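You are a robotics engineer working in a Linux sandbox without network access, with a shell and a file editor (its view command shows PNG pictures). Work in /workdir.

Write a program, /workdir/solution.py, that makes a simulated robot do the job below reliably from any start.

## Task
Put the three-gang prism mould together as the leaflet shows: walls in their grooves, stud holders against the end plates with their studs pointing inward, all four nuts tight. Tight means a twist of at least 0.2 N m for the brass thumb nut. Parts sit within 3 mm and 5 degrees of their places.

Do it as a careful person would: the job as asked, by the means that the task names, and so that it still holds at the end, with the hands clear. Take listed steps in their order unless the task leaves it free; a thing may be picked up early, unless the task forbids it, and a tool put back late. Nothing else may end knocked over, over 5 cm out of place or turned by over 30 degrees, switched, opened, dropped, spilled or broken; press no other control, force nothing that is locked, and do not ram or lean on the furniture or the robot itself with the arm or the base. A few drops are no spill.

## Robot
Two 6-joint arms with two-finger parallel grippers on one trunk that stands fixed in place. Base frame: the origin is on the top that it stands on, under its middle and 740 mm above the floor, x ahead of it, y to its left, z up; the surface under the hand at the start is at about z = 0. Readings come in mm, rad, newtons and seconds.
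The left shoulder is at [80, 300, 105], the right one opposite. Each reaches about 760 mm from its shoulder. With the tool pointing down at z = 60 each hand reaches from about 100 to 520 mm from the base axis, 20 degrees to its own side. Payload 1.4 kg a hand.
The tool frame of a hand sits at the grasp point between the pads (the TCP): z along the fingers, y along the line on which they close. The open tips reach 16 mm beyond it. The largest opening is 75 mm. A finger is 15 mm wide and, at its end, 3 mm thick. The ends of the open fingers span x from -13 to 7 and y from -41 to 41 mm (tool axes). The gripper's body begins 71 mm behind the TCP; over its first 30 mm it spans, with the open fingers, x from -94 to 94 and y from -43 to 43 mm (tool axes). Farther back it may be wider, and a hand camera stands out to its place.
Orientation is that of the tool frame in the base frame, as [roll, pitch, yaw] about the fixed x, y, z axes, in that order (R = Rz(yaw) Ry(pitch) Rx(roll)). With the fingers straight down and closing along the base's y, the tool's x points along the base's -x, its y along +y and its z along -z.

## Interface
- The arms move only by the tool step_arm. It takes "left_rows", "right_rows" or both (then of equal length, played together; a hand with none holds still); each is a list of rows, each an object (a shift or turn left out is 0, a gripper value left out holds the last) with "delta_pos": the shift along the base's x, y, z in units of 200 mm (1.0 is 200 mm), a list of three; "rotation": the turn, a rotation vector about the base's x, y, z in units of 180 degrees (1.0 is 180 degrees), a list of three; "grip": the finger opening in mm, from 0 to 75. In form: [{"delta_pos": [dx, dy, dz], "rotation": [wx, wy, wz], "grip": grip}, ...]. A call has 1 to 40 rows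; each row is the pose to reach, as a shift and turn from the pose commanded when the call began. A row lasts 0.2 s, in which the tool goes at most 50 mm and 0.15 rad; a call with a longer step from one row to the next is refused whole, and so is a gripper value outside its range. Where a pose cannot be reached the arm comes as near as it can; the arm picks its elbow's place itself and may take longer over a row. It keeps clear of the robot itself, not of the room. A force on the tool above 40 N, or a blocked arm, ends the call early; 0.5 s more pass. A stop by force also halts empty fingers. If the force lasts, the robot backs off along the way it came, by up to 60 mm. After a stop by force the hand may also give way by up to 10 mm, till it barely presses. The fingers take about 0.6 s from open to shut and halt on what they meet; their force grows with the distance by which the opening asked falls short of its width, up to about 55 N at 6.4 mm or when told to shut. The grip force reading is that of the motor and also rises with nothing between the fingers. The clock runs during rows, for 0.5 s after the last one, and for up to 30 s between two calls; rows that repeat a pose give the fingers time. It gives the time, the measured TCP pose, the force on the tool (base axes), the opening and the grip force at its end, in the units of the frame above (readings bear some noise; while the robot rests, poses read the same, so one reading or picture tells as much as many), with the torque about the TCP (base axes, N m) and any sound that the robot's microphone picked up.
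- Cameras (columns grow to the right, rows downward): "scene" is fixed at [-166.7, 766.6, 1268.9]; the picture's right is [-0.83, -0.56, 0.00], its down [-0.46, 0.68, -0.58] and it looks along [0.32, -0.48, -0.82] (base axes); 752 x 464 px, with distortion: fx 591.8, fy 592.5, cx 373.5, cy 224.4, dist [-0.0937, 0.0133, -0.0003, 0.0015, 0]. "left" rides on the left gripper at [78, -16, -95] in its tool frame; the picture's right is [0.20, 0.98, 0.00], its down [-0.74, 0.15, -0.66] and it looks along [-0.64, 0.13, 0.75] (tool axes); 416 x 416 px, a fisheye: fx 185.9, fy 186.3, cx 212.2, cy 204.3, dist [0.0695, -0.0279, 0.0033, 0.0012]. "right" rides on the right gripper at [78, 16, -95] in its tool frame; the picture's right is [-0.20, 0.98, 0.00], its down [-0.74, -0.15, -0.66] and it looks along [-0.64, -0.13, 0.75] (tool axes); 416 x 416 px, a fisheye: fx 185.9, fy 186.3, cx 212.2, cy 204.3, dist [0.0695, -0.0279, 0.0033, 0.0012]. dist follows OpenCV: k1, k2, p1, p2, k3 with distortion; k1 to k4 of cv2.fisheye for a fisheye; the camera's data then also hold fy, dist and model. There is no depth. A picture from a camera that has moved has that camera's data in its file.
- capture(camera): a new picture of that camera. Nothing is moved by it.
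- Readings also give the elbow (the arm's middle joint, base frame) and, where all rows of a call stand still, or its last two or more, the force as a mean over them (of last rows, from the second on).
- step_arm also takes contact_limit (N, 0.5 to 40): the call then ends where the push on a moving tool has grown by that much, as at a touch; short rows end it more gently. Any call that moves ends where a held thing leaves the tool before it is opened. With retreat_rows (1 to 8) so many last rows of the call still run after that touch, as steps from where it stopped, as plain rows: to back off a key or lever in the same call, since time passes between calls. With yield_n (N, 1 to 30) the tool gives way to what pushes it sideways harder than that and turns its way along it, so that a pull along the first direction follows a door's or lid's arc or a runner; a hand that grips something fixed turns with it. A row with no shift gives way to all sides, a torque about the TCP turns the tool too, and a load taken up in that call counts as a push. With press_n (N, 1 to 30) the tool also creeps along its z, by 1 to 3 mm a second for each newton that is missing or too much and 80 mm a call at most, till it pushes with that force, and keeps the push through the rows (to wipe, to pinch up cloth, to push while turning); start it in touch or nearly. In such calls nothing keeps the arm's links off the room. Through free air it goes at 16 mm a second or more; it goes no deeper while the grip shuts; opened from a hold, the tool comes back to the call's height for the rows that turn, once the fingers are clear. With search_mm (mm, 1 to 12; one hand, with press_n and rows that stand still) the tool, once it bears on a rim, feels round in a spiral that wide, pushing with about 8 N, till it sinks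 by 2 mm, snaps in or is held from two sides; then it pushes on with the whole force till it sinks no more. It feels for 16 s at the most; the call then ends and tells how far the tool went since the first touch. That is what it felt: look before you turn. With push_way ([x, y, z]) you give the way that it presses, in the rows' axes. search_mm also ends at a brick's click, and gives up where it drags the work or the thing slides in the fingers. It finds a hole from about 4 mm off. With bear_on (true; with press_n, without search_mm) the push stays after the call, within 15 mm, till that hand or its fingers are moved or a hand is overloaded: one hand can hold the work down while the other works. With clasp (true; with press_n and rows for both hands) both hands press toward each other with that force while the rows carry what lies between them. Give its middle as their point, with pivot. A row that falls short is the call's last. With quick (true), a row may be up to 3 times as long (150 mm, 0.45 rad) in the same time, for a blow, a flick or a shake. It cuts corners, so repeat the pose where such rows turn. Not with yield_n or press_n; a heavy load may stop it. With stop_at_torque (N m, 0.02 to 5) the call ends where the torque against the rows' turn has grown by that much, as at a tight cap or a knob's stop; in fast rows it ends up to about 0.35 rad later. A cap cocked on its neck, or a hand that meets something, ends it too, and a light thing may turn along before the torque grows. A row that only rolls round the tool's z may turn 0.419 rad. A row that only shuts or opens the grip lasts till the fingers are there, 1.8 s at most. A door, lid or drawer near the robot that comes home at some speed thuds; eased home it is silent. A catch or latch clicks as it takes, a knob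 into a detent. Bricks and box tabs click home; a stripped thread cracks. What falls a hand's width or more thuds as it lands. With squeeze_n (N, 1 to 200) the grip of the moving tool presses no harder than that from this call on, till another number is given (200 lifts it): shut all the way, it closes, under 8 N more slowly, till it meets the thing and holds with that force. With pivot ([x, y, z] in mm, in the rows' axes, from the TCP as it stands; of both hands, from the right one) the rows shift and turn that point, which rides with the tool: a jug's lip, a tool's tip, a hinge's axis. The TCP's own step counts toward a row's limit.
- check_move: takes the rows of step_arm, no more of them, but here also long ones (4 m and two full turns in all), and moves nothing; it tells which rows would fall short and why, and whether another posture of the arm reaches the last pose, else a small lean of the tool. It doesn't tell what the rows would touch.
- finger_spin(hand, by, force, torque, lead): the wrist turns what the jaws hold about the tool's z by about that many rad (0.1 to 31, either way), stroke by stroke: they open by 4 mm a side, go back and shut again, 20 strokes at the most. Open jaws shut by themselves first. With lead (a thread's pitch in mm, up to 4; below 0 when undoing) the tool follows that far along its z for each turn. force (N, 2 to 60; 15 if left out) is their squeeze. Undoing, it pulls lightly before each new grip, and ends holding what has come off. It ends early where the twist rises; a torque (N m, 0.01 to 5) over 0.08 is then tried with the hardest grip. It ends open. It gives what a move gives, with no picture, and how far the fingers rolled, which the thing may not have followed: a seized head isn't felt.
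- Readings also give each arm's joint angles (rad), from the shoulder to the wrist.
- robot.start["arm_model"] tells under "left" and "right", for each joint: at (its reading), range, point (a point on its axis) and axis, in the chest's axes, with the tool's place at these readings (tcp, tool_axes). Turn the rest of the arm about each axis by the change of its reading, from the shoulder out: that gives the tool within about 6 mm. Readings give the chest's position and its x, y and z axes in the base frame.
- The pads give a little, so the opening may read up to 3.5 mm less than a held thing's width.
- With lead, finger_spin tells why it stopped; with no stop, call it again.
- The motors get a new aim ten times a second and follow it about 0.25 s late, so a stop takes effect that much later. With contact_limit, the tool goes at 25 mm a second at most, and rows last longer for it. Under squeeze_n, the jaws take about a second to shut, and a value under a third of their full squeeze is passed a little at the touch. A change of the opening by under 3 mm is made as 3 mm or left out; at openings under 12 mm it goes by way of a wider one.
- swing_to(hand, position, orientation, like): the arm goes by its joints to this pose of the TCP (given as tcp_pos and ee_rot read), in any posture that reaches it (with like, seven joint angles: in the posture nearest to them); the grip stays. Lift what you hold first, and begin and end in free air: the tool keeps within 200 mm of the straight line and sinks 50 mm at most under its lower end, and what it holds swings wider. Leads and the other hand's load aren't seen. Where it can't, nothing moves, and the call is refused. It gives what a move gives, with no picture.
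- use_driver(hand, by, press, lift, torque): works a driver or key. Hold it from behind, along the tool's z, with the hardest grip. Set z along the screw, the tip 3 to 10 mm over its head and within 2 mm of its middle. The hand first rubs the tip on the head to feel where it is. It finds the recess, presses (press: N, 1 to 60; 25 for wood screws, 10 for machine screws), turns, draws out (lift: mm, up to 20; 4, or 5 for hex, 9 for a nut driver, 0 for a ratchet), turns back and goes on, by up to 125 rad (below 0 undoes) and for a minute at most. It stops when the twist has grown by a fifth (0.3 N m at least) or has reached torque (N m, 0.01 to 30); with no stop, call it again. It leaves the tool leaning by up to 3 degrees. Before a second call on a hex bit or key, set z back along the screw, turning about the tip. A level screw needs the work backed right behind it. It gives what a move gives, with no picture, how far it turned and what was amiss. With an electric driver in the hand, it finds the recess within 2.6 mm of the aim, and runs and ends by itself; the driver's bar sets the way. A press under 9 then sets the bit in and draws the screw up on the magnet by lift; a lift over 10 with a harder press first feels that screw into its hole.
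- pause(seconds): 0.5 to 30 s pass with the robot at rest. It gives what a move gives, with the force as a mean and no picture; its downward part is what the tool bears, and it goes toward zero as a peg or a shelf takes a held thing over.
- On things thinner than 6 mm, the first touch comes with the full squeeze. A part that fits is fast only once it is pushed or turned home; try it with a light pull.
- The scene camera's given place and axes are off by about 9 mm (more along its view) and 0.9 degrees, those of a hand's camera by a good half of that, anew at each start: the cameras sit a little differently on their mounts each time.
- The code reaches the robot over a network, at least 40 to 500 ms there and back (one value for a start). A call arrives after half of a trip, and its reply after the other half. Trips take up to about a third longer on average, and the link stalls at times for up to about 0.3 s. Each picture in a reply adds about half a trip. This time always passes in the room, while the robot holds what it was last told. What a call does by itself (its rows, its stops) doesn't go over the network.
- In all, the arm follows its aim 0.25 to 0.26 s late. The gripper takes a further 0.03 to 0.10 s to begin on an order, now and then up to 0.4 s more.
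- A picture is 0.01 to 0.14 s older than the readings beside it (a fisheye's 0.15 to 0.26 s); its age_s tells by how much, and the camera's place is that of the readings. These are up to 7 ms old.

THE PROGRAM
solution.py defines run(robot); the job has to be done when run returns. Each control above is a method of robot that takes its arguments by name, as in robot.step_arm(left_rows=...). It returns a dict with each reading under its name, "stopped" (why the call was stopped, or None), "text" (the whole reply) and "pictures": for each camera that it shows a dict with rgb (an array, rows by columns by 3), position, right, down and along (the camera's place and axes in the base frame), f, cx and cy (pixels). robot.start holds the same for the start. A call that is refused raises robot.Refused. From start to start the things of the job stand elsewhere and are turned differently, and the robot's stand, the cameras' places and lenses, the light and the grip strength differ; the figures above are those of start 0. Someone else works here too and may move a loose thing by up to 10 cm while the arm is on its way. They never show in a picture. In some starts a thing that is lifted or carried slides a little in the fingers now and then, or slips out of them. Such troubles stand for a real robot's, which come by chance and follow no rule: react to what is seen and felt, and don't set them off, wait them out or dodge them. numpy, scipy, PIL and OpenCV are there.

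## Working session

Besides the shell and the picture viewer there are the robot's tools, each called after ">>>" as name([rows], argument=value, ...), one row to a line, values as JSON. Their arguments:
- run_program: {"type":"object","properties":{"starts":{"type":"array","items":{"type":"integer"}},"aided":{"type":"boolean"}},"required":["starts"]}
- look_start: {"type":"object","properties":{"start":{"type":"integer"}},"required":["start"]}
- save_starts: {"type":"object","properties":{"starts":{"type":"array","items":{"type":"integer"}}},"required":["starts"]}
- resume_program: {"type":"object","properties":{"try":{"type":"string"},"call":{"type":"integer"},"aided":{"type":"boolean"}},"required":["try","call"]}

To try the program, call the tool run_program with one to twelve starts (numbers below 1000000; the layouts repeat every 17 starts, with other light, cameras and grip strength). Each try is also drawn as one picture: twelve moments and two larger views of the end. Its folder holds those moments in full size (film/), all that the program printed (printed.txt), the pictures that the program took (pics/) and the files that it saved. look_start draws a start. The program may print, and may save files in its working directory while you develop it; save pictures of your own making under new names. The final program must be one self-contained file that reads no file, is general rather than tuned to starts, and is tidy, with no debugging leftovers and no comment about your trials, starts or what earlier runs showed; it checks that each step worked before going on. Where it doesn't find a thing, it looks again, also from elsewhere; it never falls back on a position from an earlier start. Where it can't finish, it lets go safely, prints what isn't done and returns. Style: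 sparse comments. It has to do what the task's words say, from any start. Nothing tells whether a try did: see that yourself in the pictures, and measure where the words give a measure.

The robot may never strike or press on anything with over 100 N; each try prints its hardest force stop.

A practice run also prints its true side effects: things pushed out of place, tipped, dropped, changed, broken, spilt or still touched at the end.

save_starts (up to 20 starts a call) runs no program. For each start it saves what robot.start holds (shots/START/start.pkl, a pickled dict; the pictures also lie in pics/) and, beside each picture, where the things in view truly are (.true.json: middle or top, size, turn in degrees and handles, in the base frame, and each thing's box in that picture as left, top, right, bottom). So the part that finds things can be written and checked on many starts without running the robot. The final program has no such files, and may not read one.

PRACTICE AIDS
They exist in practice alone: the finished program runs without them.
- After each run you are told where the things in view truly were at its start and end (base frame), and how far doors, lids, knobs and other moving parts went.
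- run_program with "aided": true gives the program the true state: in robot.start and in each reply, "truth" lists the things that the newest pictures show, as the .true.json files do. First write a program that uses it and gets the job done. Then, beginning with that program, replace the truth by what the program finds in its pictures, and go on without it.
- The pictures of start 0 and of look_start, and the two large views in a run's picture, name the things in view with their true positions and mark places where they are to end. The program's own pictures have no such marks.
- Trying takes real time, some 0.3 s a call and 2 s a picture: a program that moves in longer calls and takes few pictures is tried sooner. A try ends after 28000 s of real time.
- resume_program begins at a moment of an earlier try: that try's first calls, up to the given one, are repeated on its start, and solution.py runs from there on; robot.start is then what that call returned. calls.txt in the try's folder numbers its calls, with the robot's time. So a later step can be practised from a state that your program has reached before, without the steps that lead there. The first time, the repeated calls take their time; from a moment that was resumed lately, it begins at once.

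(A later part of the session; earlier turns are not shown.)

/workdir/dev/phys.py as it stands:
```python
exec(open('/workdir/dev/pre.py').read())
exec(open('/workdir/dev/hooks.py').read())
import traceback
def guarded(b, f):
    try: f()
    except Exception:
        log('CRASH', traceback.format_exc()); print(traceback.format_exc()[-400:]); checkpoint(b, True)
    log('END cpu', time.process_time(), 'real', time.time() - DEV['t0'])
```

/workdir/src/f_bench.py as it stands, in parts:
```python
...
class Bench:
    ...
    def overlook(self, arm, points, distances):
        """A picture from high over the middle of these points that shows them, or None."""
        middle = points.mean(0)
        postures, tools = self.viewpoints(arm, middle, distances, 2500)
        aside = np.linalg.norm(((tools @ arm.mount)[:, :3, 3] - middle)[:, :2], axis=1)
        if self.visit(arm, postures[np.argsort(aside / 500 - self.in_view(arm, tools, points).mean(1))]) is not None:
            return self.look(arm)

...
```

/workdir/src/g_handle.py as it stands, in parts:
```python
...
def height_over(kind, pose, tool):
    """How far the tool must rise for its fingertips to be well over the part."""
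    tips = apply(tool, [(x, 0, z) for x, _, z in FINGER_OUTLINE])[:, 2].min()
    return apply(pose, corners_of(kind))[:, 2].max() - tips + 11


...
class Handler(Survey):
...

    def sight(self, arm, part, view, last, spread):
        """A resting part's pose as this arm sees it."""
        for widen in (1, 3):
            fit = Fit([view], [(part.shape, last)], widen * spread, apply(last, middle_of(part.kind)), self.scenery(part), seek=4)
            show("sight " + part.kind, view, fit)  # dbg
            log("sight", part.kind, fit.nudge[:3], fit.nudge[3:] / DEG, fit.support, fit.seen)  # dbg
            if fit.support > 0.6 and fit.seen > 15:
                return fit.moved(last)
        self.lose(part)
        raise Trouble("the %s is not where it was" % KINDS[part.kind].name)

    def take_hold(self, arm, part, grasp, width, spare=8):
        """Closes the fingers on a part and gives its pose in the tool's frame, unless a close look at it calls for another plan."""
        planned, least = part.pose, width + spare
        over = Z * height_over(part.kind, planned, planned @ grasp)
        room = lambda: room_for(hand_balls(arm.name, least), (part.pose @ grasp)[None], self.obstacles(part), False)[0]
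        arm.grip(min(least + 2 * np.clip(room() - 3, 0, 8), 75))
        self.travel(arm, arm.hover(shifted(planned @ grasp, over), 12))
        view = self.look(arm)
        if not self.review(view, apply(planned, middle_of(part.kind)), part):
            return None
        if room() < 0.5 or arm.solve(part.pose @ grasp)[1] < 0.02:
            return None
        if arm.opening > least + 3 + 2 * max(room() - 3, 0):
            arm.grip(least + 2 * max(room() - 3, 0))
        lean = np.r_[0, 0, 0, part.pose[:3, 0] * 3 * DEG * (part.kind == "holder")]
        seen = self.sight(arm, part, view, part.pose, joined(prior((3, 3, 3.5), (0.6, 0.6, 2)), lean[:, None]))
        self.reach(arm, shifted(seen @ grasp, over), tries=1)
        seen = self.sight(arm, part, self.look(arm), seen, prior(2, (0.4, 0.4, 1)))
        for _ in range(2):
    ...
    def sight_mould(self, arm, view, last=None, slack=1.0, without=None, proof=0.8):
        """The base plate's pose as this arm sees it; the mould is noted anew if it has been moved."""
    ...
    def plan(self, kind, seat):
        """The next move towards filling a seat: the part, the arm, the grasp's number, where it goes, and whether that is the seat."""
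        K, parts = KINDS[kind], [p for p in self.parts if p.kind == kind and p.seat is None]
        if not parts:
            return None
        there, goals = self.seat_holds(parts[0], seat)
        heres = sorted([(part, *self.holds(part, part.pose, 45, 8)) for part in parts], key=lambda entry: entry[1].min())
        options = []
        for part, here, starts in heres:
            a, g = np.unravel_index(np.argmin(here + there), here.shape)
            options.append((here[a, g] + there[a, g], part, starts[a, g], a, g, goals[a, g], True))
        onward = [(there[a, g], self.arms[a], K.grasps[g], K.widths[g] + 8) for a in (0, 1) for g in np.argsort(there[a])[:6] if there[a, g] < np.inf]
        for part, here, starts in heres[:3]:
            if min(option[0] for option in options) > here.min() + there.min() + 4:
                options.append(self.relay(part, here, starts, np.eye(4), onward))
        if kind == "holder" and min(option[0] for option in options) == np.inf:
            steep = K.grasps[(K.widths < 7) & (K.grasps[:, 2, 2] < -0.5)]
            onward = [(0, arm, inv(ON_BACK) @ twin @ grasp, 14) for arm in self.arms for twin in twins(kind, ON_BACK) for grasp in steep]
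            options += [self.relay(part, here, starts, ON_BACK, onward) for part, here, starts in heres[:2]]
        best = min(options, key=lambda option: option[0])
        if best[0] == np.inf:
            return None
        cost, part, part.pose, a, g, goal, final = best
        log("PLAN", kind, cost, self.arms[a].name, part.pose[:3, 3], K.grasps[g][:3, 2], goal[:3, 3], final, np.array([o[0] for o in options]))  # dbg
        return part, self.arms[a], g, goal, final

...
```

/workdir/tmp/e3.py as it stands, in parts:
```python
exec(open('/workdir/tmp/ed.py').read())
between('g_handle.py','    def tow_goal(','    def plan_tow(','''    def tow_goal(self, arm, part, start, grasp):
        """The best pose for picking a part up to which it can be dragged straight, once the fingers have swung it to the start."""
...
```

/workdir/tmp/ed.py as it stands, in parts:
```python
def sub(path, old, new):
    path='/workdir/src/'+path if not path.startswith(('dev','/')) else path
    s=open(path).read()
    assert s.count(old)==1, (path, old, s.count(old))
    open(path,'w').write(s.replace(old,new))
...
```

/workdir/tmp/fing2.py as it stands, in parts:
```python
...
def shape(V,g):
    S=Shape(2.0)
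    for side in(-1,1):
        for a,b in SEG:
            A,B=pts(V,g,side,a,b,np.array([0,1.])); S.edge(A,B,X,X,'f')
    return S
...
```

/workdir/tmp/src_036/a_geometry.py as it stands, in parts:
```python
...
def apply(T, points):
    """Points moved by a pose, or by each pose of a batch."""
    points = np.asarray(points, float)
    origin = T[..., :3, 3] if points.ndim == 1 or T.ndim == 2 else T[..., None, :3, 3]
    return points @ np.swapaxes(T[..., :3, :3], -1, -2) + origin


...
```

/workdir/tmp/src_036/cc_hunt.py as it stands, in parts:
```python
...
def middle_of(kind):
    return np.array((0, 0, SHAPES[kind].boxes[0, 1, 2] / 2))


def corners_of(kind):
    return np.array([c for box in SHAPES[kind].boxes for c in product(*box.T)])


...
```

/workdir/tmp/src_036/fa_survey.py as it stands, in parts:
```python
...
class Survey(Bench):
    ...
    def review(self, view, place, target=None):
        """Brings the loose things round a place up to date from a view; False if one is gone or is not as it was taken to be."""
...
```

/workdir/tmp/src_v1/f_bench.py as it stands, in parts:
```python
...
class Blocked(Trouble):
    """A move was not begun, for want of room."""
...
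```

```bash
cd /workdir; for r in 039_start50 040_start54; do echo $r; grep -E "PLAN|TROUBLE|RESULT|STOPPED|LOST|MOVED|cpu|TOWED|closed|closing|tow goals|TEXT|AUDIT|set down|held " runs/$r/log.txt | cut -c1-220 | head -60; done
```

```text
039_start50
[600 0s] tow goals 342 342 32.16 [30.68 30.74 30.74]
[600 0s] PLAN TOW bar 2.13 right [  85.79 -430.56    0.  ] [-40.    0.   18.9] [ 0.  0. -1.] 9 (array([ 114.03, -507.76]), -171.41720700421607, -170.4095009264878)
[609 1033s] before closing [ 0.75 -1.3   0.68]
[610 1034s] closed 29.50 59.00
[613 1041s] TOWED [ 6.52 -9.84 -5.02 -2.01 -1.4   0.57] [1.4 0.6 8.7] 29.50
[615 1044s] PLAN bar 2.85 right [ 114.03 -507.76    0.  ] [ 0.1   0.   -0.99] [ 393.14 -130.65   50.  ] True [2.85]
[622 1050s] before closing [-0.26 -0.52  0.83]
[623 1052s] closed 29.50 59.40
[625 1054s] held [ 0.03  0.21  0.16  0.07 -0.12  0.32] 0.98 91.19 at [ 1.7  -0.   18.59]
[628 1060s] held [ 0.1   0.12  0.28  0.06 -0.26  0.36] 0.89 91.33 at [ 1.69  0.19 18.75]
[630 1063s] held [ 0.02 -0.   -0.05  0.12 -0.1   0.02] 0.97 91.29 at [ 1.71  0.11 18.87]
[632 1065s] held [-0.    0.03 -0.07  0.13 -0.05  0.01] 0.99 91.29 at [ 1.7   0.07 18.82]
[634 1067s] held [-0.04 -0.02 -0.05 -0.08  0.17  0.06] 0.97 91.19 at [ 1.7   0.09 18.81]
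[637 1077s] held [-0.6   0.19 -0.6   0.03  0.87 -0.21] 0.79 90.68 at [ 1.73  0.11 18.82]
[637 1077s] RESULT bar 0 0 [ 0.22 -1.18  2.26] [ 0.13 -0.88  0.53]
[640 1080s] END cpu 9.34 real 1159.81
040_start54
[689 0s] PLAN holder 10.36 right [ 375.62 -130.85   12.97] [ 0.    0.59 -0.81] [ 260. -420.    0.] False [  inf 10.36]
[694 1224s] LOST holder [ 375.62 -130.85   12.97]
[696 1226s] PLAN holder 11.58 right [ 374.01 -132.86   13.37] [-0.   -0.59 -0.81] [ 260. -390.    0.] False [  inf 11.58]
[699 1232s] LOST holder [ 374.01 -132.86   13.37]
[850 1632s] PLAN holder 10.25 right [ 376.05 -130.1    12.97] [ 0.    0.59 -0.81] [ 230. -480.    0.] False [  inf 10.25]
[854 1658s] LOST holder [ 376.05 -130.1    12.97]
[1035 2144s] END cpu 175.66 real 2049.05
```

```bash
cd /workdir; sed -n 1,22p runs/039_start50/log.txt | cut -c1-200; sed -n 1,22p runs/040_start54/log.txt | cut -c1-200; ls runs/040_start54/pics | head -12; grep -n "weighed holder" runs/040_start54/log.txt | head -40; cat dev/raw.py
```

```text
[600 0s] tow goals 342 342 32.16 [30.68 30.74 30.74]
[600 0s] PLAN TOW bar 2.13 right [  85.79 -430.56    0.  ] [-40.    0.   18.9] [ 0.  0. -1.] 9 (array([ 114.03, -507.76]), -171.41720700421607, -170.4095009264878)
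[601 1023s] route right 2 1.50 0
[603 1028s] review bar True 0.65 [0.9] 88.80 [0.72 0.43 5.09]
[603 1028s] sight bar [-0.15 -0.01  5.13] [-0.13  0.18  0.01] 0.96 89.37
[604 1029s]   reach [-1.39 -0.26  1.57 -0.19 -0.1  -0.57]
[605 1029s] sight bar [ 0.44 -0.44  0.17] [-0.01 -0.05  0.34] 0.95 85.44
[608 1033s]   reach [ 1.62 -1.63  0.88 -0.43 -0.36 -0.11]
[609 1033s] sight bar [-0.89  0.38 -0.18] [-0.04  0.02 -0.09] 0.94 85.97
[609 1033s] before closing [ 0.75 -1.3   0.68]
[610 1034s] closed 29.50 59.00
[613 1041s]   reach [ 6.52 -9.84 -5.02 -2.01 -1.4   0.57]
[613 1041s] TOWED [ 6.52 -9.84 -5.02 -2.01 -1.4   0.57] [1.4 0.6 8.7] 29.50
[615 1044s]   reach [ 0.39 -0.97  0.71  0.09  0.07 -0.29]
[615 1044s] CHECKPOINT 615
[615 1044s] PLAN bar 2.85 right [ 114.03 -507.76    0.  ] [ 0.1   0.   -0.99] [ 393.14 -130.65   50.  ] True [2.85]
[616 1045s] route right 2 1.50 0
[618 1047s] review bar True 0.82 [0.86] 99.80 [-4.29 12.2   4.36]
[618 1047s] sight bar [-0.    0.    4.15] [-0.22  1.06 -0.01] 0.99 99.89
[619 1049s]   reach [-0.35  0.69  0.14 -0.08  0.26 -0.26]
[620 1049s] sight bar [0.16 0.13 0.38] [-0.19  0.45  0.21] 1.00 111.91
[621 1050s]   reach [-0.63 -0.31  0.48 -0.16 -0.02 -0.36]
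[689 0s] PLAN holder 10.36 right [ 375.62 -130.85   12.97] [ 0.    0.59 -0.81] [ 260. -420.    0.] False [  inf 10.36]
[690 1220s] route right 4 1.50 2
[694 1224s] review holder True 0.25 [0.0] 33.89 [0.74 1.21 0.04]
[694 1224s] LOST holder [ 375.62 -130.85   12.97]
[694 1224s] route right 2 1.50 0
[696 1226s] explore 9.99 16.00
[696 1226s] weighed holder [0.57] 57.85 [ 362. -154.   28.] -171 [0.64 0.77 0.01]
[696 1226s] found holder [ 362. -154.   26.]
[696 1226s] CHECKPOINT 696
[696 1226s] PLAN holder 11.58 right [ 374.01 -132.86   13.37] [-0.   -0.59 -0.81] [ 260. -390.    0.] False [  inf 11.58]
[697 1230s] route right 2 1.50 0
[699 1232s] review holder True 0.50 [0.0] 25.15 [ 2.16 -1.34  0.15]
[699 1232s] LOST holder [ 374.01 -132.86   13.37]
[699 1232s] route right 2 1.50 0
[701 1235s] explore 9.40 15.00
[701 1235s] route right 2 12.00 0
[703 1238s] explore 5.21 5.29
[703 1238s] route right 2 12.00 0
[705 1242s] explore 28.97 63.00
[705 1242s] route right 2 12.00 0
[707 1246s] explore 20.96 32.50
[707 1246s] weighed holder [0.68] 108.14 [ 370. -132.   17.] 98 [ 0.08 -0.71  0.7 ]
1000_left.json
1000_left.png
1003_right.json
1003_right.png
1005_right.json
1005_right.png
1007_right.json
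1007_right.png
1009_right.json
1009_right.png
1011_right.json
1011_right.png
7:[696 1226s] weighed holder [0.57] 57.85 [ 362. -154.   28.] -171 [0.64 0.77 0.01]
22:[707 1246s] weighed holder [0.68] 108.14 [ 370. -132.   17.] 98 [ 0.08 -0.71  0.7 ]
27:[711 1256s] weighed holder [0.57] 119.97 [ 373. -133.   13.] 97 [-0.02 -0.66  0.75]
30:[713 1262s] weighed holder [0.7] 111.28 [ 374. -132.   14.] 98 [ 0.06 -0.7   0.71]
41:[723 1288s] weighed holder [0.57] 100.09 [ 341. -139.   33.] -75 [ 0.04 -0.9  -0.42]
120:[768 1396s] weighed holder [0.56, 0.77] 36.97 [396.   1.   7.] 2 [-0.07 -0.04  1.  ]
121:[768 1396s] weighed holder [0.55] 90.47 [ 372. -132.   15.] 99 [-0.02 -0.71  0.7 ]
122:[768 1396s] weighed holder [0.55] 101.60 [ 351. -117.   24.] -177 [ 0.52 -0.84  0.18]
131:[776 1430s] weighed holder [0.66] 61.30 [ 357. -108.   33.] 173 [ 0.61 -0.77  0.2 ]
150:[794 1471s] weighed holder [0.56] 66.11 [ 380. -130.   24.] 100 [ 0.09 -0.98  0.17]
234:[850 1632s] weighed holder [0.56, 0.29] 106.48 [ 348. -133.    7.] 97 [ 0.01 -0.03  1.  ]
235:[850 1632s] weighed holder [0.62, 0.58] 151.70 [397.   5.  14.] -171 [ 0.02 -0.01  1.  ]
239:[850 1632s] weighed holder [0.74] 187.81 [ 376. -130.   13.] 100 [ 0.02 -0.75  0.66]
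250:[860 1668s] weighed holder [0.67] 107.08 [ 372. -132.   19.] 99 [ 0.05 -0.75  0.66]
253:[862 1673s] weighed holder [0.6] 133.79 [ 373. -131.   14.] 98 [ 0.05 -0.69  0.73]
256:[864 1677s] weighed holder [0.55] 151.21 [ 373. -132.   16.] 99 [ 0.04 -0.66  0.75]
281:[888 1734s] weighed holder [0.63] 114.16 [ 370. -133.   22.] 98 [-0.01 -0.73  0.68]
382:[956 1918s] weighed holder [0.72] 115.49 [ 354. -114.   31.] -169 [ 0.53 -0.85 -0.01]
451:[997 2030s] weighed holder [0.55] 213.77 [ 375. -132.   16.] 100 [-0.   -0.7   0.72]
# raw.py run cols scale y0,y1,x0,x1 name...   pictures without marks
exec(open('/workdir/dev/phys.py').read())
run,cols,sc=sys.argv[1],int(sys.argv[2]),float(sys.argv[3]); y0,y1,x0,x1=map(int,sys.argv[4].split(',')); ims=[]
for p in sys.argv[5:]:
    for f in sorted(glob.glob(f'/workdir/runs/{run}/dbg/{p}*.pkl'))[:1 if p.isdigit() else 99]:
        v=unpack(pickle.load(open(f,'rb'))['view']); ims.append(label(up(v.rgb[y0:y1,x0:x1],sc,0.7),os.path.basename(f)[:-4]))
tile(ims,cols,'/workdir/tmp/a.png'); print(len(ims))
```

```bash
cd /workdir; ls runs/040_start54/pics | sort -n | head -12; python3 - <<'EOF'
import cv2,glob,numpy as np
fs=sorted(glob.glob('/workdir/runs/040_start54/pics/*_right.png'),key=lambda f:int(f.split('/')[-1].split('_')[0]))
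print(fs[:6])
fs=[f for f in fs if int(f.split('/')[-1].split('_')[0]) in (694,696,699,707,854)][:4]
ims=[cv2.resize(cv2.imread(f),None,fx=1.8,fy=1.8,interpolation=cv2.INTER_CUBIC) for f in fs]
cv2.imwrite('/workdir/tmp/a.png',np.vstack([np.hstack(ims[:2]),np.hstack(ims[2:4])]))
EOF
```

```text
751_right.json
751_right.png
753_right.json
753_right.png
756_right.json
756_right.png
758_right.json
758_right.png
760_right.json
760_right.png
763_right.json
763_right.png
['/workdir/runs/040_start54/pics/751_right.png', '/workdir/runs/040_start54/pics/753_right.png', '/workdir/runs/040_start54/pics/756_right.png', '/workdir/runs/040_start54/pics/758_right.png', '/workdir/runs/040_start54/pics/760_right.png', '/workdir/runs/040_start54/pics/763_right.png']Traceback (most recent call last):
  File "<stdin>", line 6, in <module>
    return _nx.concatenate(arrs, 1, dtype=dtype, casting=casting)
           ~~~~~~~~~~~~~~~^^^^^^^^^^^^^^^^^^^^^^^^^^^^^^^^^^^^^^^
ValueError: need at least one array to concatenate
```

View /workdir/tmp/a.png

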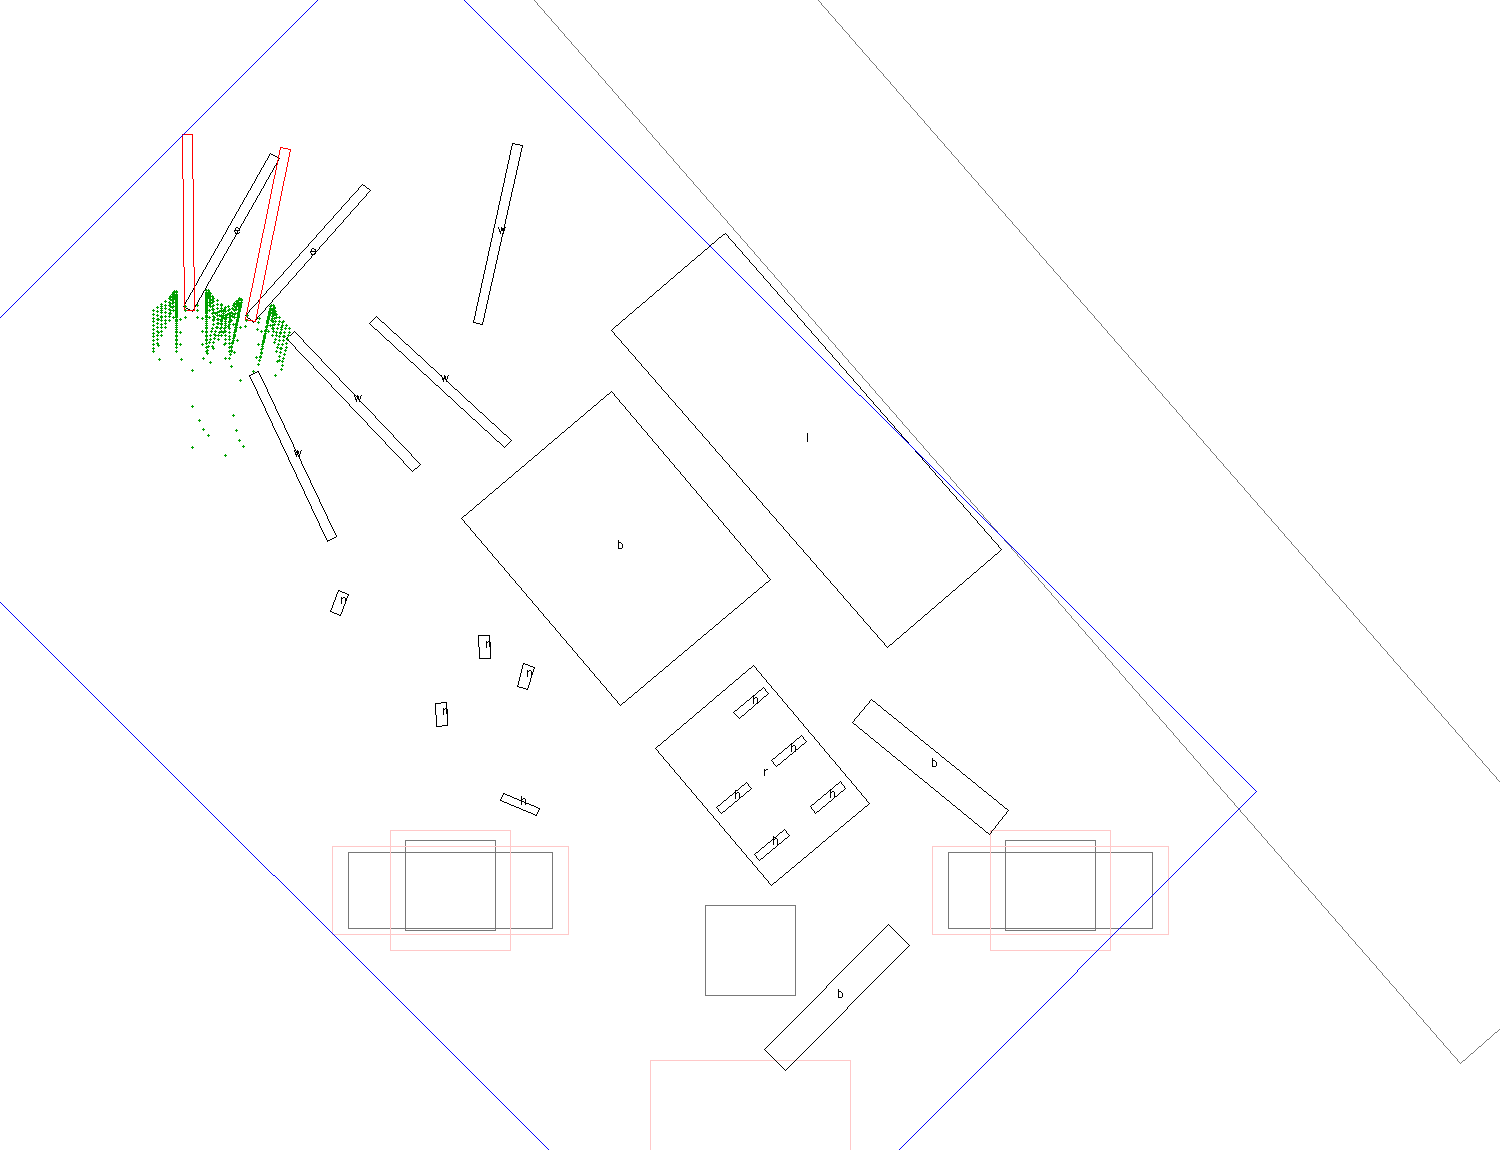

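```bash
cd /workdir; ls runs/040_start54/pics | grep -E "^85" ; python3 dev/raw.py 040_start54 2 1.7 0,416,0,416 0696 0707 0713; python3 - <<'EOF'
import cv2,glob,numpy as np
a=cv2.imread('/workdir/tmp/a.png'); f=glob.glob('/workdir/runs/040_start54/pics/854_*.png')[0]
b=cv2.resize(cv2.imread(f),(a.shape[1]//2,a.shape[0]//2),interpolation=cv2.INTER_CUBIC); b=(255*(b/255.)**0.7).astype(np.uint8)
a[-b.shape[0]:,-b.shape[1]:]=b; cv2.imwrite('/workdir/tmp/a.png',a)
EOF
```

```text
851_right.json
851_right.png
853_right.json
853_right.png
855_right.json
855_right.png
857_right.json
857_right.png
859_right.json
859_right.png
3Traceback (most recent call last):
  File "<stdin>", line 2, in <module>
IndexError: list index out of range
```

View /workdir/tmp/a.png

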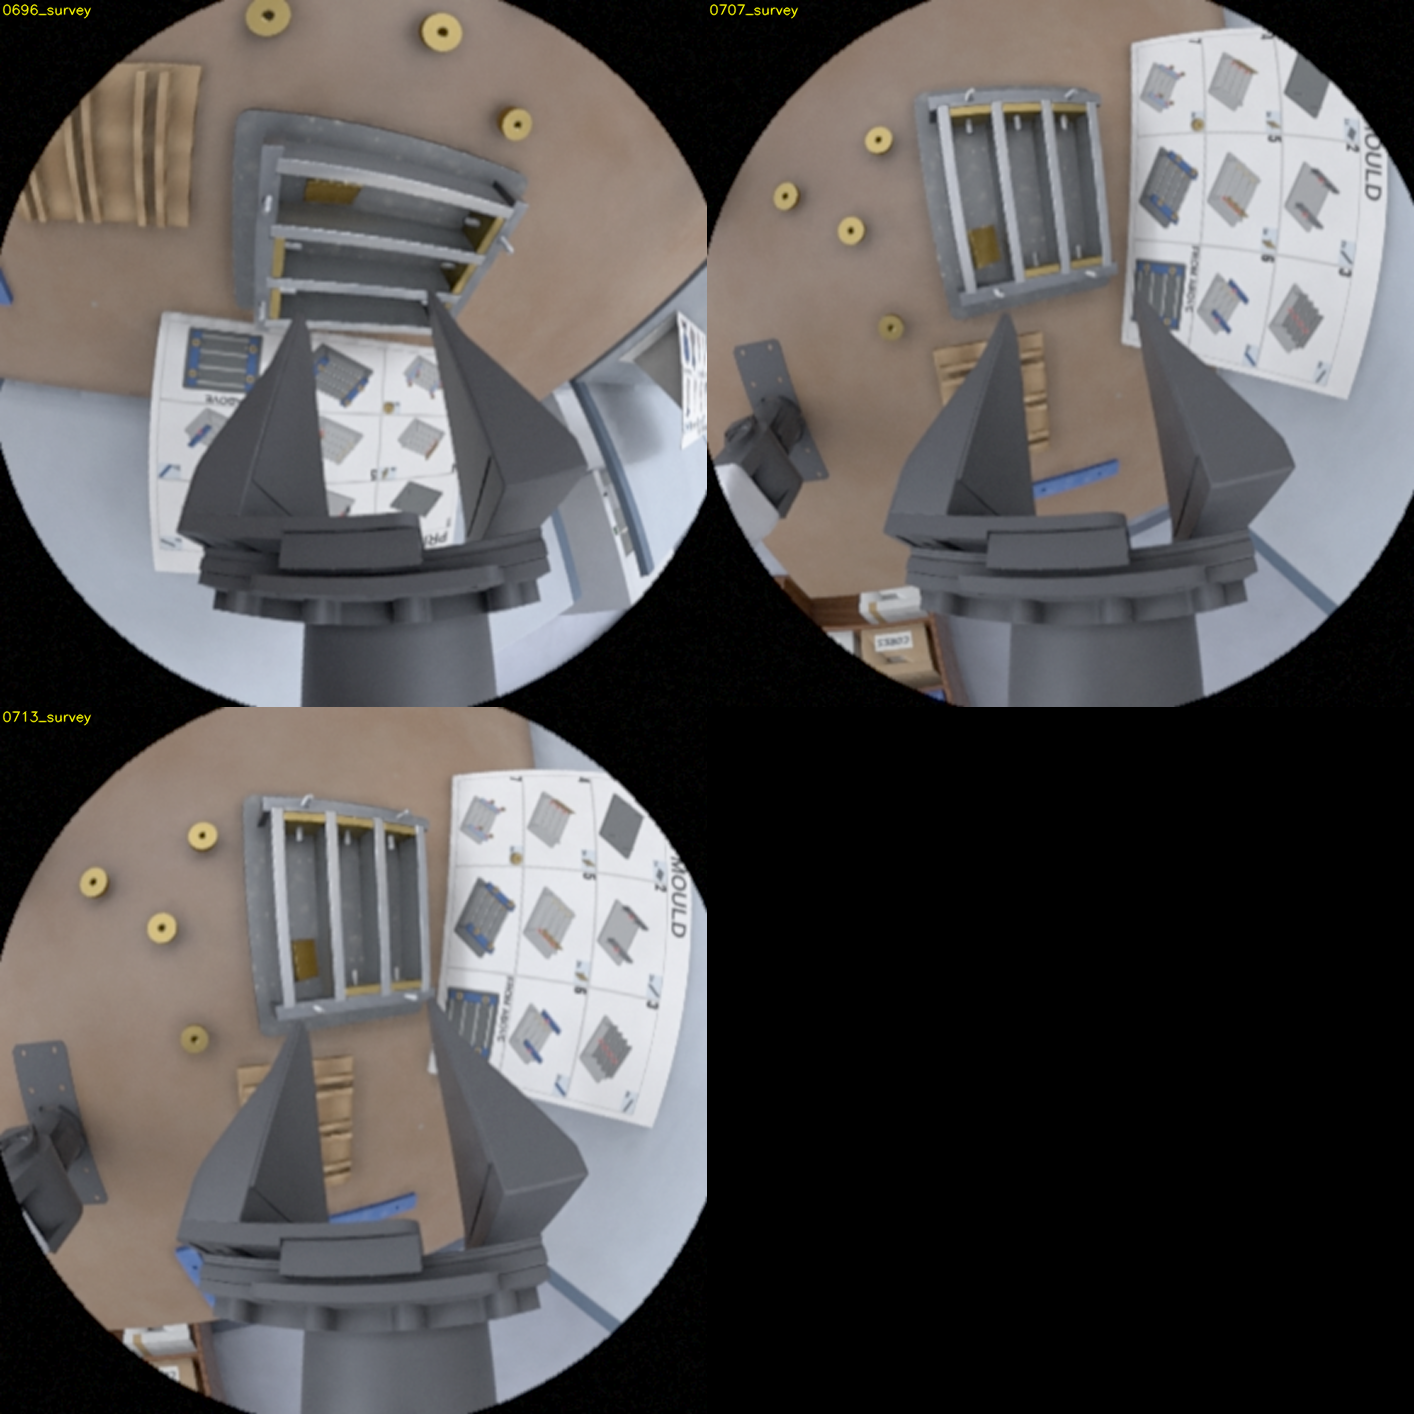

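```bash
cd /workdir; python3 - <<'EOF'
import cv2,glob,numpy as np
b=cv2.resize(cv2.imread('/workdir/runs/040_start54/pics/853_right.png'),None,fx=2.4,fy=2.4,interpolation=cv2.INTER_CUBIC); b=(255*(b/255.)**0.7).astype(np.uint8)
cv2.imwrite('/workdir/tmp/a.png',b)
EOF
grep -n -A4 "850 1632s\] PLAN" runs/040_start54/log.txt
```

```text
240:[850 1632s] PLAN holder 10.25 right [ 376.05 -130.1    12.97] [ 0.    0.59 -0.81] [ 230. -480.    0.] False [  inf 10.25]
241-[851 1649s] route right 4 1.50 2
242-[854 1658s] review holder True 0.31 [0.0] 33.83 [ 1.3  -0.14 -0.98]
243-[854 1658s] LOST holder [ 376.05 -130.1    12.97]
244-[854 1658s] route right 2 1.50 0
```

View /workdir/tmp/a.png

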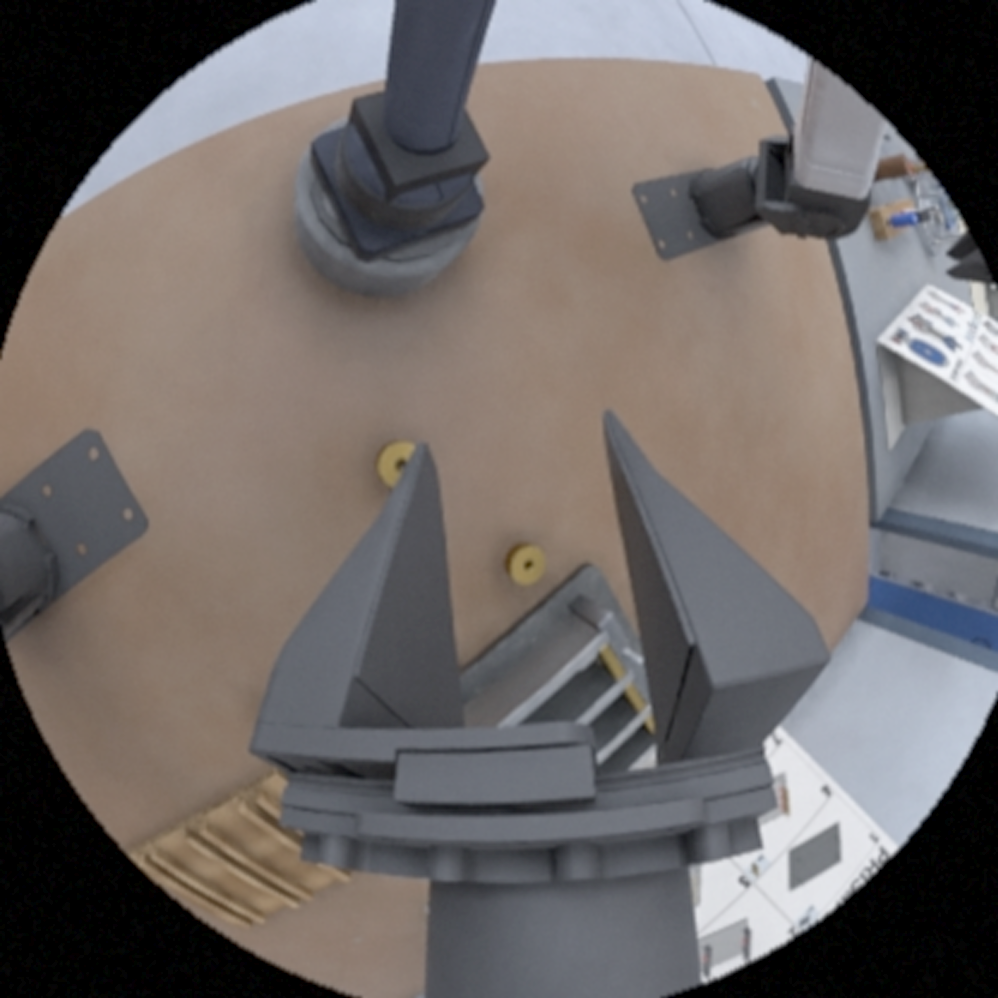

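```bash
cd /workdir; for f in runs/0{2[5-9],3[0-6]}_start*/log.txt; do grep -H -A0 -E "has left the fingers|STOPPED.*(left|slip|held)" $f | cut -c1-170; done | head -70; ls -d runs/0{2[5-9],3[0-6]}_start* | wc -l
```

```text
runs/025_start0/log.txt:[398 651s] STOPPED stopped in row 4 (right hand): the held thing left the tool; the commanded pose is now the measured one
runs/031_start34/log.txt:[713 1340s] STOPPED stopped in row 3 (left hand): the torque grew by the amount asked; the commanded pose is now the measured one
--
runs/031_start34/log.txt:[836 1606s] STOPPED stopped in row 3 (left hand): the torque grew by the amount asked; the commanded pose is now the measured one
runs/032_start39/log.txt:[281 570s] STOPPED stopped in row 5 (left hand): the held thing left the tool; the commanded pose is now the measured one
--
runs/032_start39/log.txt:[726 1344s] STOPPED stopped in row 3 (left hand): the torque grew by the amount asked; the commanded pose is now the measured one
--
runs/032_start39/log.txt:[835 1564s] STOPPED stopped in row 4 (left hand): the torque grew by the amount asked; the commanded pose is now the measured one
runs/032_start40/log.txt:[667 1122s] STOPPED stopped in row 7 (right hand): the held thing left the tool; the commanded pose is now the measured one
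runs/033_start41/log.txt:[1137 2109s] STOPPED stopped in row 6 (left hand): the torque grew by the amount asked; the commanded pose is now the measured one
--
runs/033_start41/log.txt:[1303 2421s] STOPPED stopped in row 3 (left hand): the torque grew by the amount asked; the commanded pose is now the measured one
runs/033_start42/log.txt:[384 749s] STOPPED stopped in row 6 (right hand): the held thing left the tool; the commanded pose is now the measured one
--
runs/033_start42/log.txt:[771 1411s] STOPPED stopped in row 10 (left hand): the torque grew by the amount asked; the commanded pose is now the measured one
--
runs/033_start42/log.txt:[860 1592s] STOPPED stopped in row 3 (left hand): the torque grew by the amount asked; the commanded pose is now the measured one
--
runs/033_start42/log.txt:[954 1772s] STOPPED stopped in row 10 (left hand): the torque grew by the amount asked; the commanded pose is now the measured one
--
runs/033_start42/log.txt:[1093 1972s] STOPPED stopped in row 2 (left hand): the force on the tool passed its limit at 40 N (the readings are from after the stop); the com
runs/033_start43/log.txt:[222 533s] STOPPED stopped in row 4 (left hand): the held thing left the tool; the commanded pose is now the measured one
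runs/033_start44/log.txt:[661 1159s] STOPPED stopped in row 3 (left hand): the torque grew by the amount asked; the commanded pose is now the measured one
--
runs/033_start44/log.txt:[764 1364s] STOPPED stopped in row 4 (left hand): the torque grew by the amount asked; the commanded pose is now the measured one
runs/033_start45/log.txt:[311 625s] STOPPED stopped in row 9 (right hand): the held thing left the tool; the commanded pose is now the measured one
--
runs/033_start45/log.txt:[707 1354s] STOPPED stopped in row 2 (left hand): the torque grew by the amount asked; the commanded pose is now the measured one
--
runs/033_start45/log.txt:[733 1391s] STOPPED stopped in row 7 (left hand): the held thing left the tool; the commanded pose is now the measured one
--
runs/033_start45/log.txt:[849 1639s] STOPPED stopped in row 3 (left hand): the torque grew by the amount asked; the commanded pose is now the measured one
runs/033_start46/log.txt:[1516 2599s] STOPPED stopped in row 6 (right hand): the held thing left the tool; the commanded pose is now the measured one
runs/033_start47/log.txt:[687 1179s] STOPPED stopped in row 3 (left hand): the torque grew by the amount asked; the commanded pose is now the measured one
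--
runs/033_start47/log.txt:[796 1384s] STOPPED stopped in row 6 (left hand): the torque grew by the amount asked; the commanded pose is now the measured one
runs/033_start48/log.txt:[304 617s] STOPPED stopped in row 4 (right hand): the held thing left the tool; the commanded pose is now the measured one
--
runs/033_start48/log.txt:[457 875s] STOPPED stopped in row 8 (right hand): the held thing left the tool; the commanded pose is now the measured one
--
runs/033_start48/log.txt:[535 1004s] STOPPED stopped in row 9 (right hand): the held thing left the tool; the commanded pose is now the measured one
runs/033_start49/log.txt:[144 358s] STOPPED stopped in row 3 (left hand): the held thing left the tool; the commanded pose is now the measured one
--
runs/033_start49/log.txt:[622 1245s] STOPPED stopped in row 5 (right hand): the held thing left the tool; the commanded pose is now the measured one
runs/036_start51/log.txt:[630 1308s] STOPPED stopped in row 9 (right hand): the held thing left the tool; the commanded pose is now the measured one
--
runs/036_start51/log.txt:[762 1606s] STOPPED stopped in row 3 (left hand): the torque grew by the amount asked; the commanded pose is now the measured one
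--
runs/036_start51/log.txt:[892 1892s] STOPPED stopped in row 4 (left hand): the torque grew by the amount asked; the commanded pose is now the measured one
runs/036_start53/log.txt:[698 1376s] STOPPED stopped in row 10 (left hand): the torque grew by the amount asked; the commanded pose is now the measured one
--
runs/036_start53/log.txt:[802 1596s] STOPPED stopped in row 5 (left hand): the torque grew by the amount asked; the commanded pose is now the measured one
runs/036_start54/log.txt:[135 269s] STOPPED stopped in row 5 (left hand): the held thing left the tool; the commanded pose is now the measured one
--
runs/036_start54/log.txt:[151 295s] STOPPED stopped in row 7 (right hand): the held thing left the tool; the commanded pose is now the measured one
--
runs/036_start54/log.txt:[357 629s] STOPPED stopped in row 5 (right hand): the held thing left the tool; the commanded pose is now the measured one
--
runs/036_start54/log.txt:[483 820s] STOPPED stopped in row 12 (right hand): the held thing left the tool; the commanded pose is now the measured one
runs/036_start55/log.txt:[709 1460s] STOPPED stopped in row 2 (left hand): the torque grew by the amount asked; the commanded pose is now the measured one
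--
runs/036_start55/log.txt:[815 1696s] STOPPED stopped in row 4 (left hand): the torque grew by the amount asked; the commanded pose is now the measured one
runs/036_start56/log.txt:[654 1276s] STOPPED stopped in row 3 (left hand): the torque grew by the amount asked; the commanded pose is now the measured one
--
runs/036_start56/log.txt:[765 1508s] STOPPED stopped in row 4 (left hand): the torque grew by the amount asked; the commanded pose is now the measured one
runs/036_start58/log.txt:[712 1312s] STOPPED stopped in row 4 (left hand): the torque grew by the amount asked; the commanded pose is now the measured one
--
runs/036_start58/log.txt:[846 1563s] STOPPED stopped in row 5 (left hand): the torque grew by the amount asked; the commanded pose is now the measured one
runs/036_start59/log.txt:[182 343s] STOPPED stopped in row 5 (left hand): the held thing left the tool; the commanded pose is now the measured one
42
```

```bash
cd /workdir; python3 - <<'EOF'
import glob,re
for f in sorted(glob.glob('runs/0*_start*/log.txt')):
    L=open(f).read().split('\n')
    for i,l in enumerate(L):
        if 'STOPPED' in l and 'held thing' in l:
            plan=[x for x in L[:i] if 'PLAN' in x]
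            lost=[x for x in L[i:i+12] if 'LOST' in x]
            kind=plan[-1].split('PLAN ')[1].split()[0] if plan else '?'
            found=[x for x in L[i:i+400] if 'found '+kind in x]
            prev=L[i-1][:70]
            print(f[5:16],l[:12],kind,'| goal',re.findall(r'\[[^\]]*\]',plan[-1])[3] if plan else '', '| lost',lost[0].split('LOST')[1] if lost else '', '| found',found[0].split('found')[1] if found else '', '|',prev[10:40])
EOF
```

```text
014_start0/ [116 165s] S end | goal [170. -60.   0.] | lost  | found  |  closed 13.90 54.70
023_start0/ [274 459s] S ? | goal  | lost  | found  |  STROKE 11 [  6. -11.   8.   3
025_start0/ [398 651s] S holder | goal [ 420.91 -111.64   10.  ] | lost  | found  |  route right 4 0.30
032_start39 [281 570s] S wall | goal [280.89 -37.02  10.  ] | lost  wall [462.37 210.64 121.64] | found  wall [456. 207.   0.] |  route left 4 1.50
032_start40 [667 1122s]  holder | goal [ 426.55 -176.8    10.  ] | lost  holder [ 227.86 -120.26   25.35] | found  holder [ 234. -113.    0.] | ] closed 7.40 52.40
033_start42 [384 749s] S holder | goal [230.  30.   0.] | lost  holder [ 306.38 -165.11   34.49] | found  holder [ 303. -166.    8.] |  closed 7.30 59.60
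033_start43 [222 533s] S wall | goal [347.54 -30.95  10.  ] | lost  wall [227.8  219.03  99.8 ] | found  wall [228. 220.   0.] |  route left 4 1.50
033_start45 [311 625s] S holder | goal [467.5  14.6  10. ] | lost  holder [415.79 -86.15 104.63] | found  holder [412. -59.  10.] |  route right 4 1.49
033_start45 [733 1391s]  nut | goal [468.88  39.06  60.  ] | lost  nut [109.87 -14.05  25.52] | found  nut [113.  -9.   0.] | ] closed 24.60 50.20
033_start46 [1516 2599s] bar | goal [ 461.11 -126.36   50.  ] | lost  bar [ 260.32 -121.23   25.75] | found  bar [ 256. -116.    0.] | s] route right 4 1.50
033_start48 [304 617s] S holder | goal [387.68 -20.93  10.  ] | lost  holder [ 428.13 -281.41   76.02] | found  holder [ 380. -318.   16.] |  route right 4 1.50
033_start48 [457 875s] S holder | goal [ 387.75 -161.93   10.  ] | lost  holder [ 366.78 -195.84   93.14] | found  holder [ 328. -248.   10.] |  route right 4 1.50
033_start48 [535 1004s]  holder | goal [ 380. -480.    0.] | lost  holder [ 369.55 -392.21   41.58] | found  holder [ 382. -387.    7.] |  route right 4 0.29
033_start49 [144 358s] S end | goal [ 110. -150.    0.] | lost  end [315.92 451.6   67.5 ] | found  end [296. 458.   0.] |  route left 4 1.50
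033_start49 [622 1245s]  bar | goal [ 329.61 -137.34   50.  ] | lost  bar [ 530.22 -529.64   98.55] | found  bar [ 518. -523.    0.] | ] route right 4 0.68
036_start51 [630 1308s]  bar | goal [387.36  60.1   50.  ] | lost  bar [ 395.17 -413.05   37.44] | found  bar [ 378. -408.    0.] | ] closed 29.60 55.00
036_start54 [135 269s] S end | goal [ 170. -120.    0.] | lost  end [ 172.1  -135.14   26.25] | found  end [ 174. -125.    0.] |    reach [-0.34  0.83 -0.39  0
036_start54 [151 295s] S end | goal [ 418.78 -171.58   10.  ] | lost  end [ 172.44 -121.41   36.42] | found  end [ 176. -123.    0.] |  closed 13.90 53.00
036_start54 [357 629s] S wall | goal [332.68 -86.51  10.  ] | lost  wall [270.16  73.01 130.09] | found  wall [270.  70.   0.] |  route right 4 1.50 2
036_start54 [483 820s] S holder | goal [348.83 -13.47  10.  ] | lost  holder [ 384.01 -105.45   94.64] | found  holder [ 374. -132.   13.] |  route right 4 1.50 2
036_start59 [182 343s] S wall | goal [404.6   92.71  10.  ] | lost  wall [374.74 331.31 115.19] | found  wall [373. 341.   0.] |  route left 4 1.50 2
036_start59 [307 548s] S holder | goal [432.4  162.16  10.  ] | lost  holder [233.5   30.66  87.15] | found  holder [ 320. -254.   15.] |  route left 4 1.50 2
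036_start59 [832 1507s]  nut | goal [333.46 190.64  60.  ] | lost  | found  | ] TEXT stopped in row 6 (left 
```

```bash
cd /workdir; cat > tmp/e4.py <<'EOF'
exec(open('/workdir/tmp/ed.py').read())
sub('g_handle.py','''    def sight(self, arm, part, view, last, spread):
        """A resting part's pose as this arm sees it."""
''','''    def sunk(self, part):
        """Whether a part lies between the walls of the mould, which hide it from a hand that is over it."""
        middle = apply(inv(self.base.pose) @ part.pose, middle_of(part.kind))
        return COLOURS[part.kind] == "brass" and (np.abs(middle) < (STUD_X, GROOVES[-1], PLATE + HEIGHT)).all()

    def peer(self, arm, part):
        """Brings a part in the mould up to date from straight above; False if it is not as it was taken to be."""
        view = self.overlook(arm, apply(part.pose, corners_of(part.kind)), (140, 200))
        if not view:
            raise Blocked("there is no way to look into the mould")
        seen = self.sight_mould(arm, view)
        view.pose = self.base.pose @ inv(seen) @ view.pose
        return self.review(view, apply(part.pose, middle_of(part.kind)), part)

    def sight(self, arm, part, view, last, spread):
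        """A resting part's pose as this arm sees it."""
        if self.sunk(part):
            on_plate = inv(self.base.pose) @ part.pose
            return self.sight_mould(arm, view, last @ inv(on_plate)) @ on_plate
''')
sub('g_handle.py','''        planned, least = part.pose, width + spare
        over = Z * height_over(part.kind, planned, planned @ grasp)
''','''        planned, least, sunk = part.pose, width + spare, self.sunk(part)
        over = Z * (height_over(part.kind, planned, planned @ grasp) + 20 * sunk)
''')
sub('g_handle.py','''        if not self.review(view, apply(planned, middle_of(part.kind)), part):
            return None
''','''        if not sunk and not self.review(view, apply(planned, middle_of(part.kind)), part):
            return None
''')
sub('g_handle.py','''        options = []
        for part, here, starts in heres:
''','''        options = []
        for part, here, starts in heres:
''')
EOF
sed -n '/def overlook/,/return self.look/p' src/f_bench.py
```

```text
    def overlook(self, arm, points, distances):
        """A picture from high over the middle of these points that shows them, or None."""
        middle = points.mean(0)
        postures, tools = self.viewpoints(arm, middle, distances, 2500)
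        aside = np.linalg.norm(((tools @ arm.mount)[:, :3, 3] - middle)[:, :2], axis=1)
        if self.visit(arm, postures[np.argsort(aside / 500 - self.in_view(arm, tools, points).mean(1))]) is not None:
            return self.look(arm)
```

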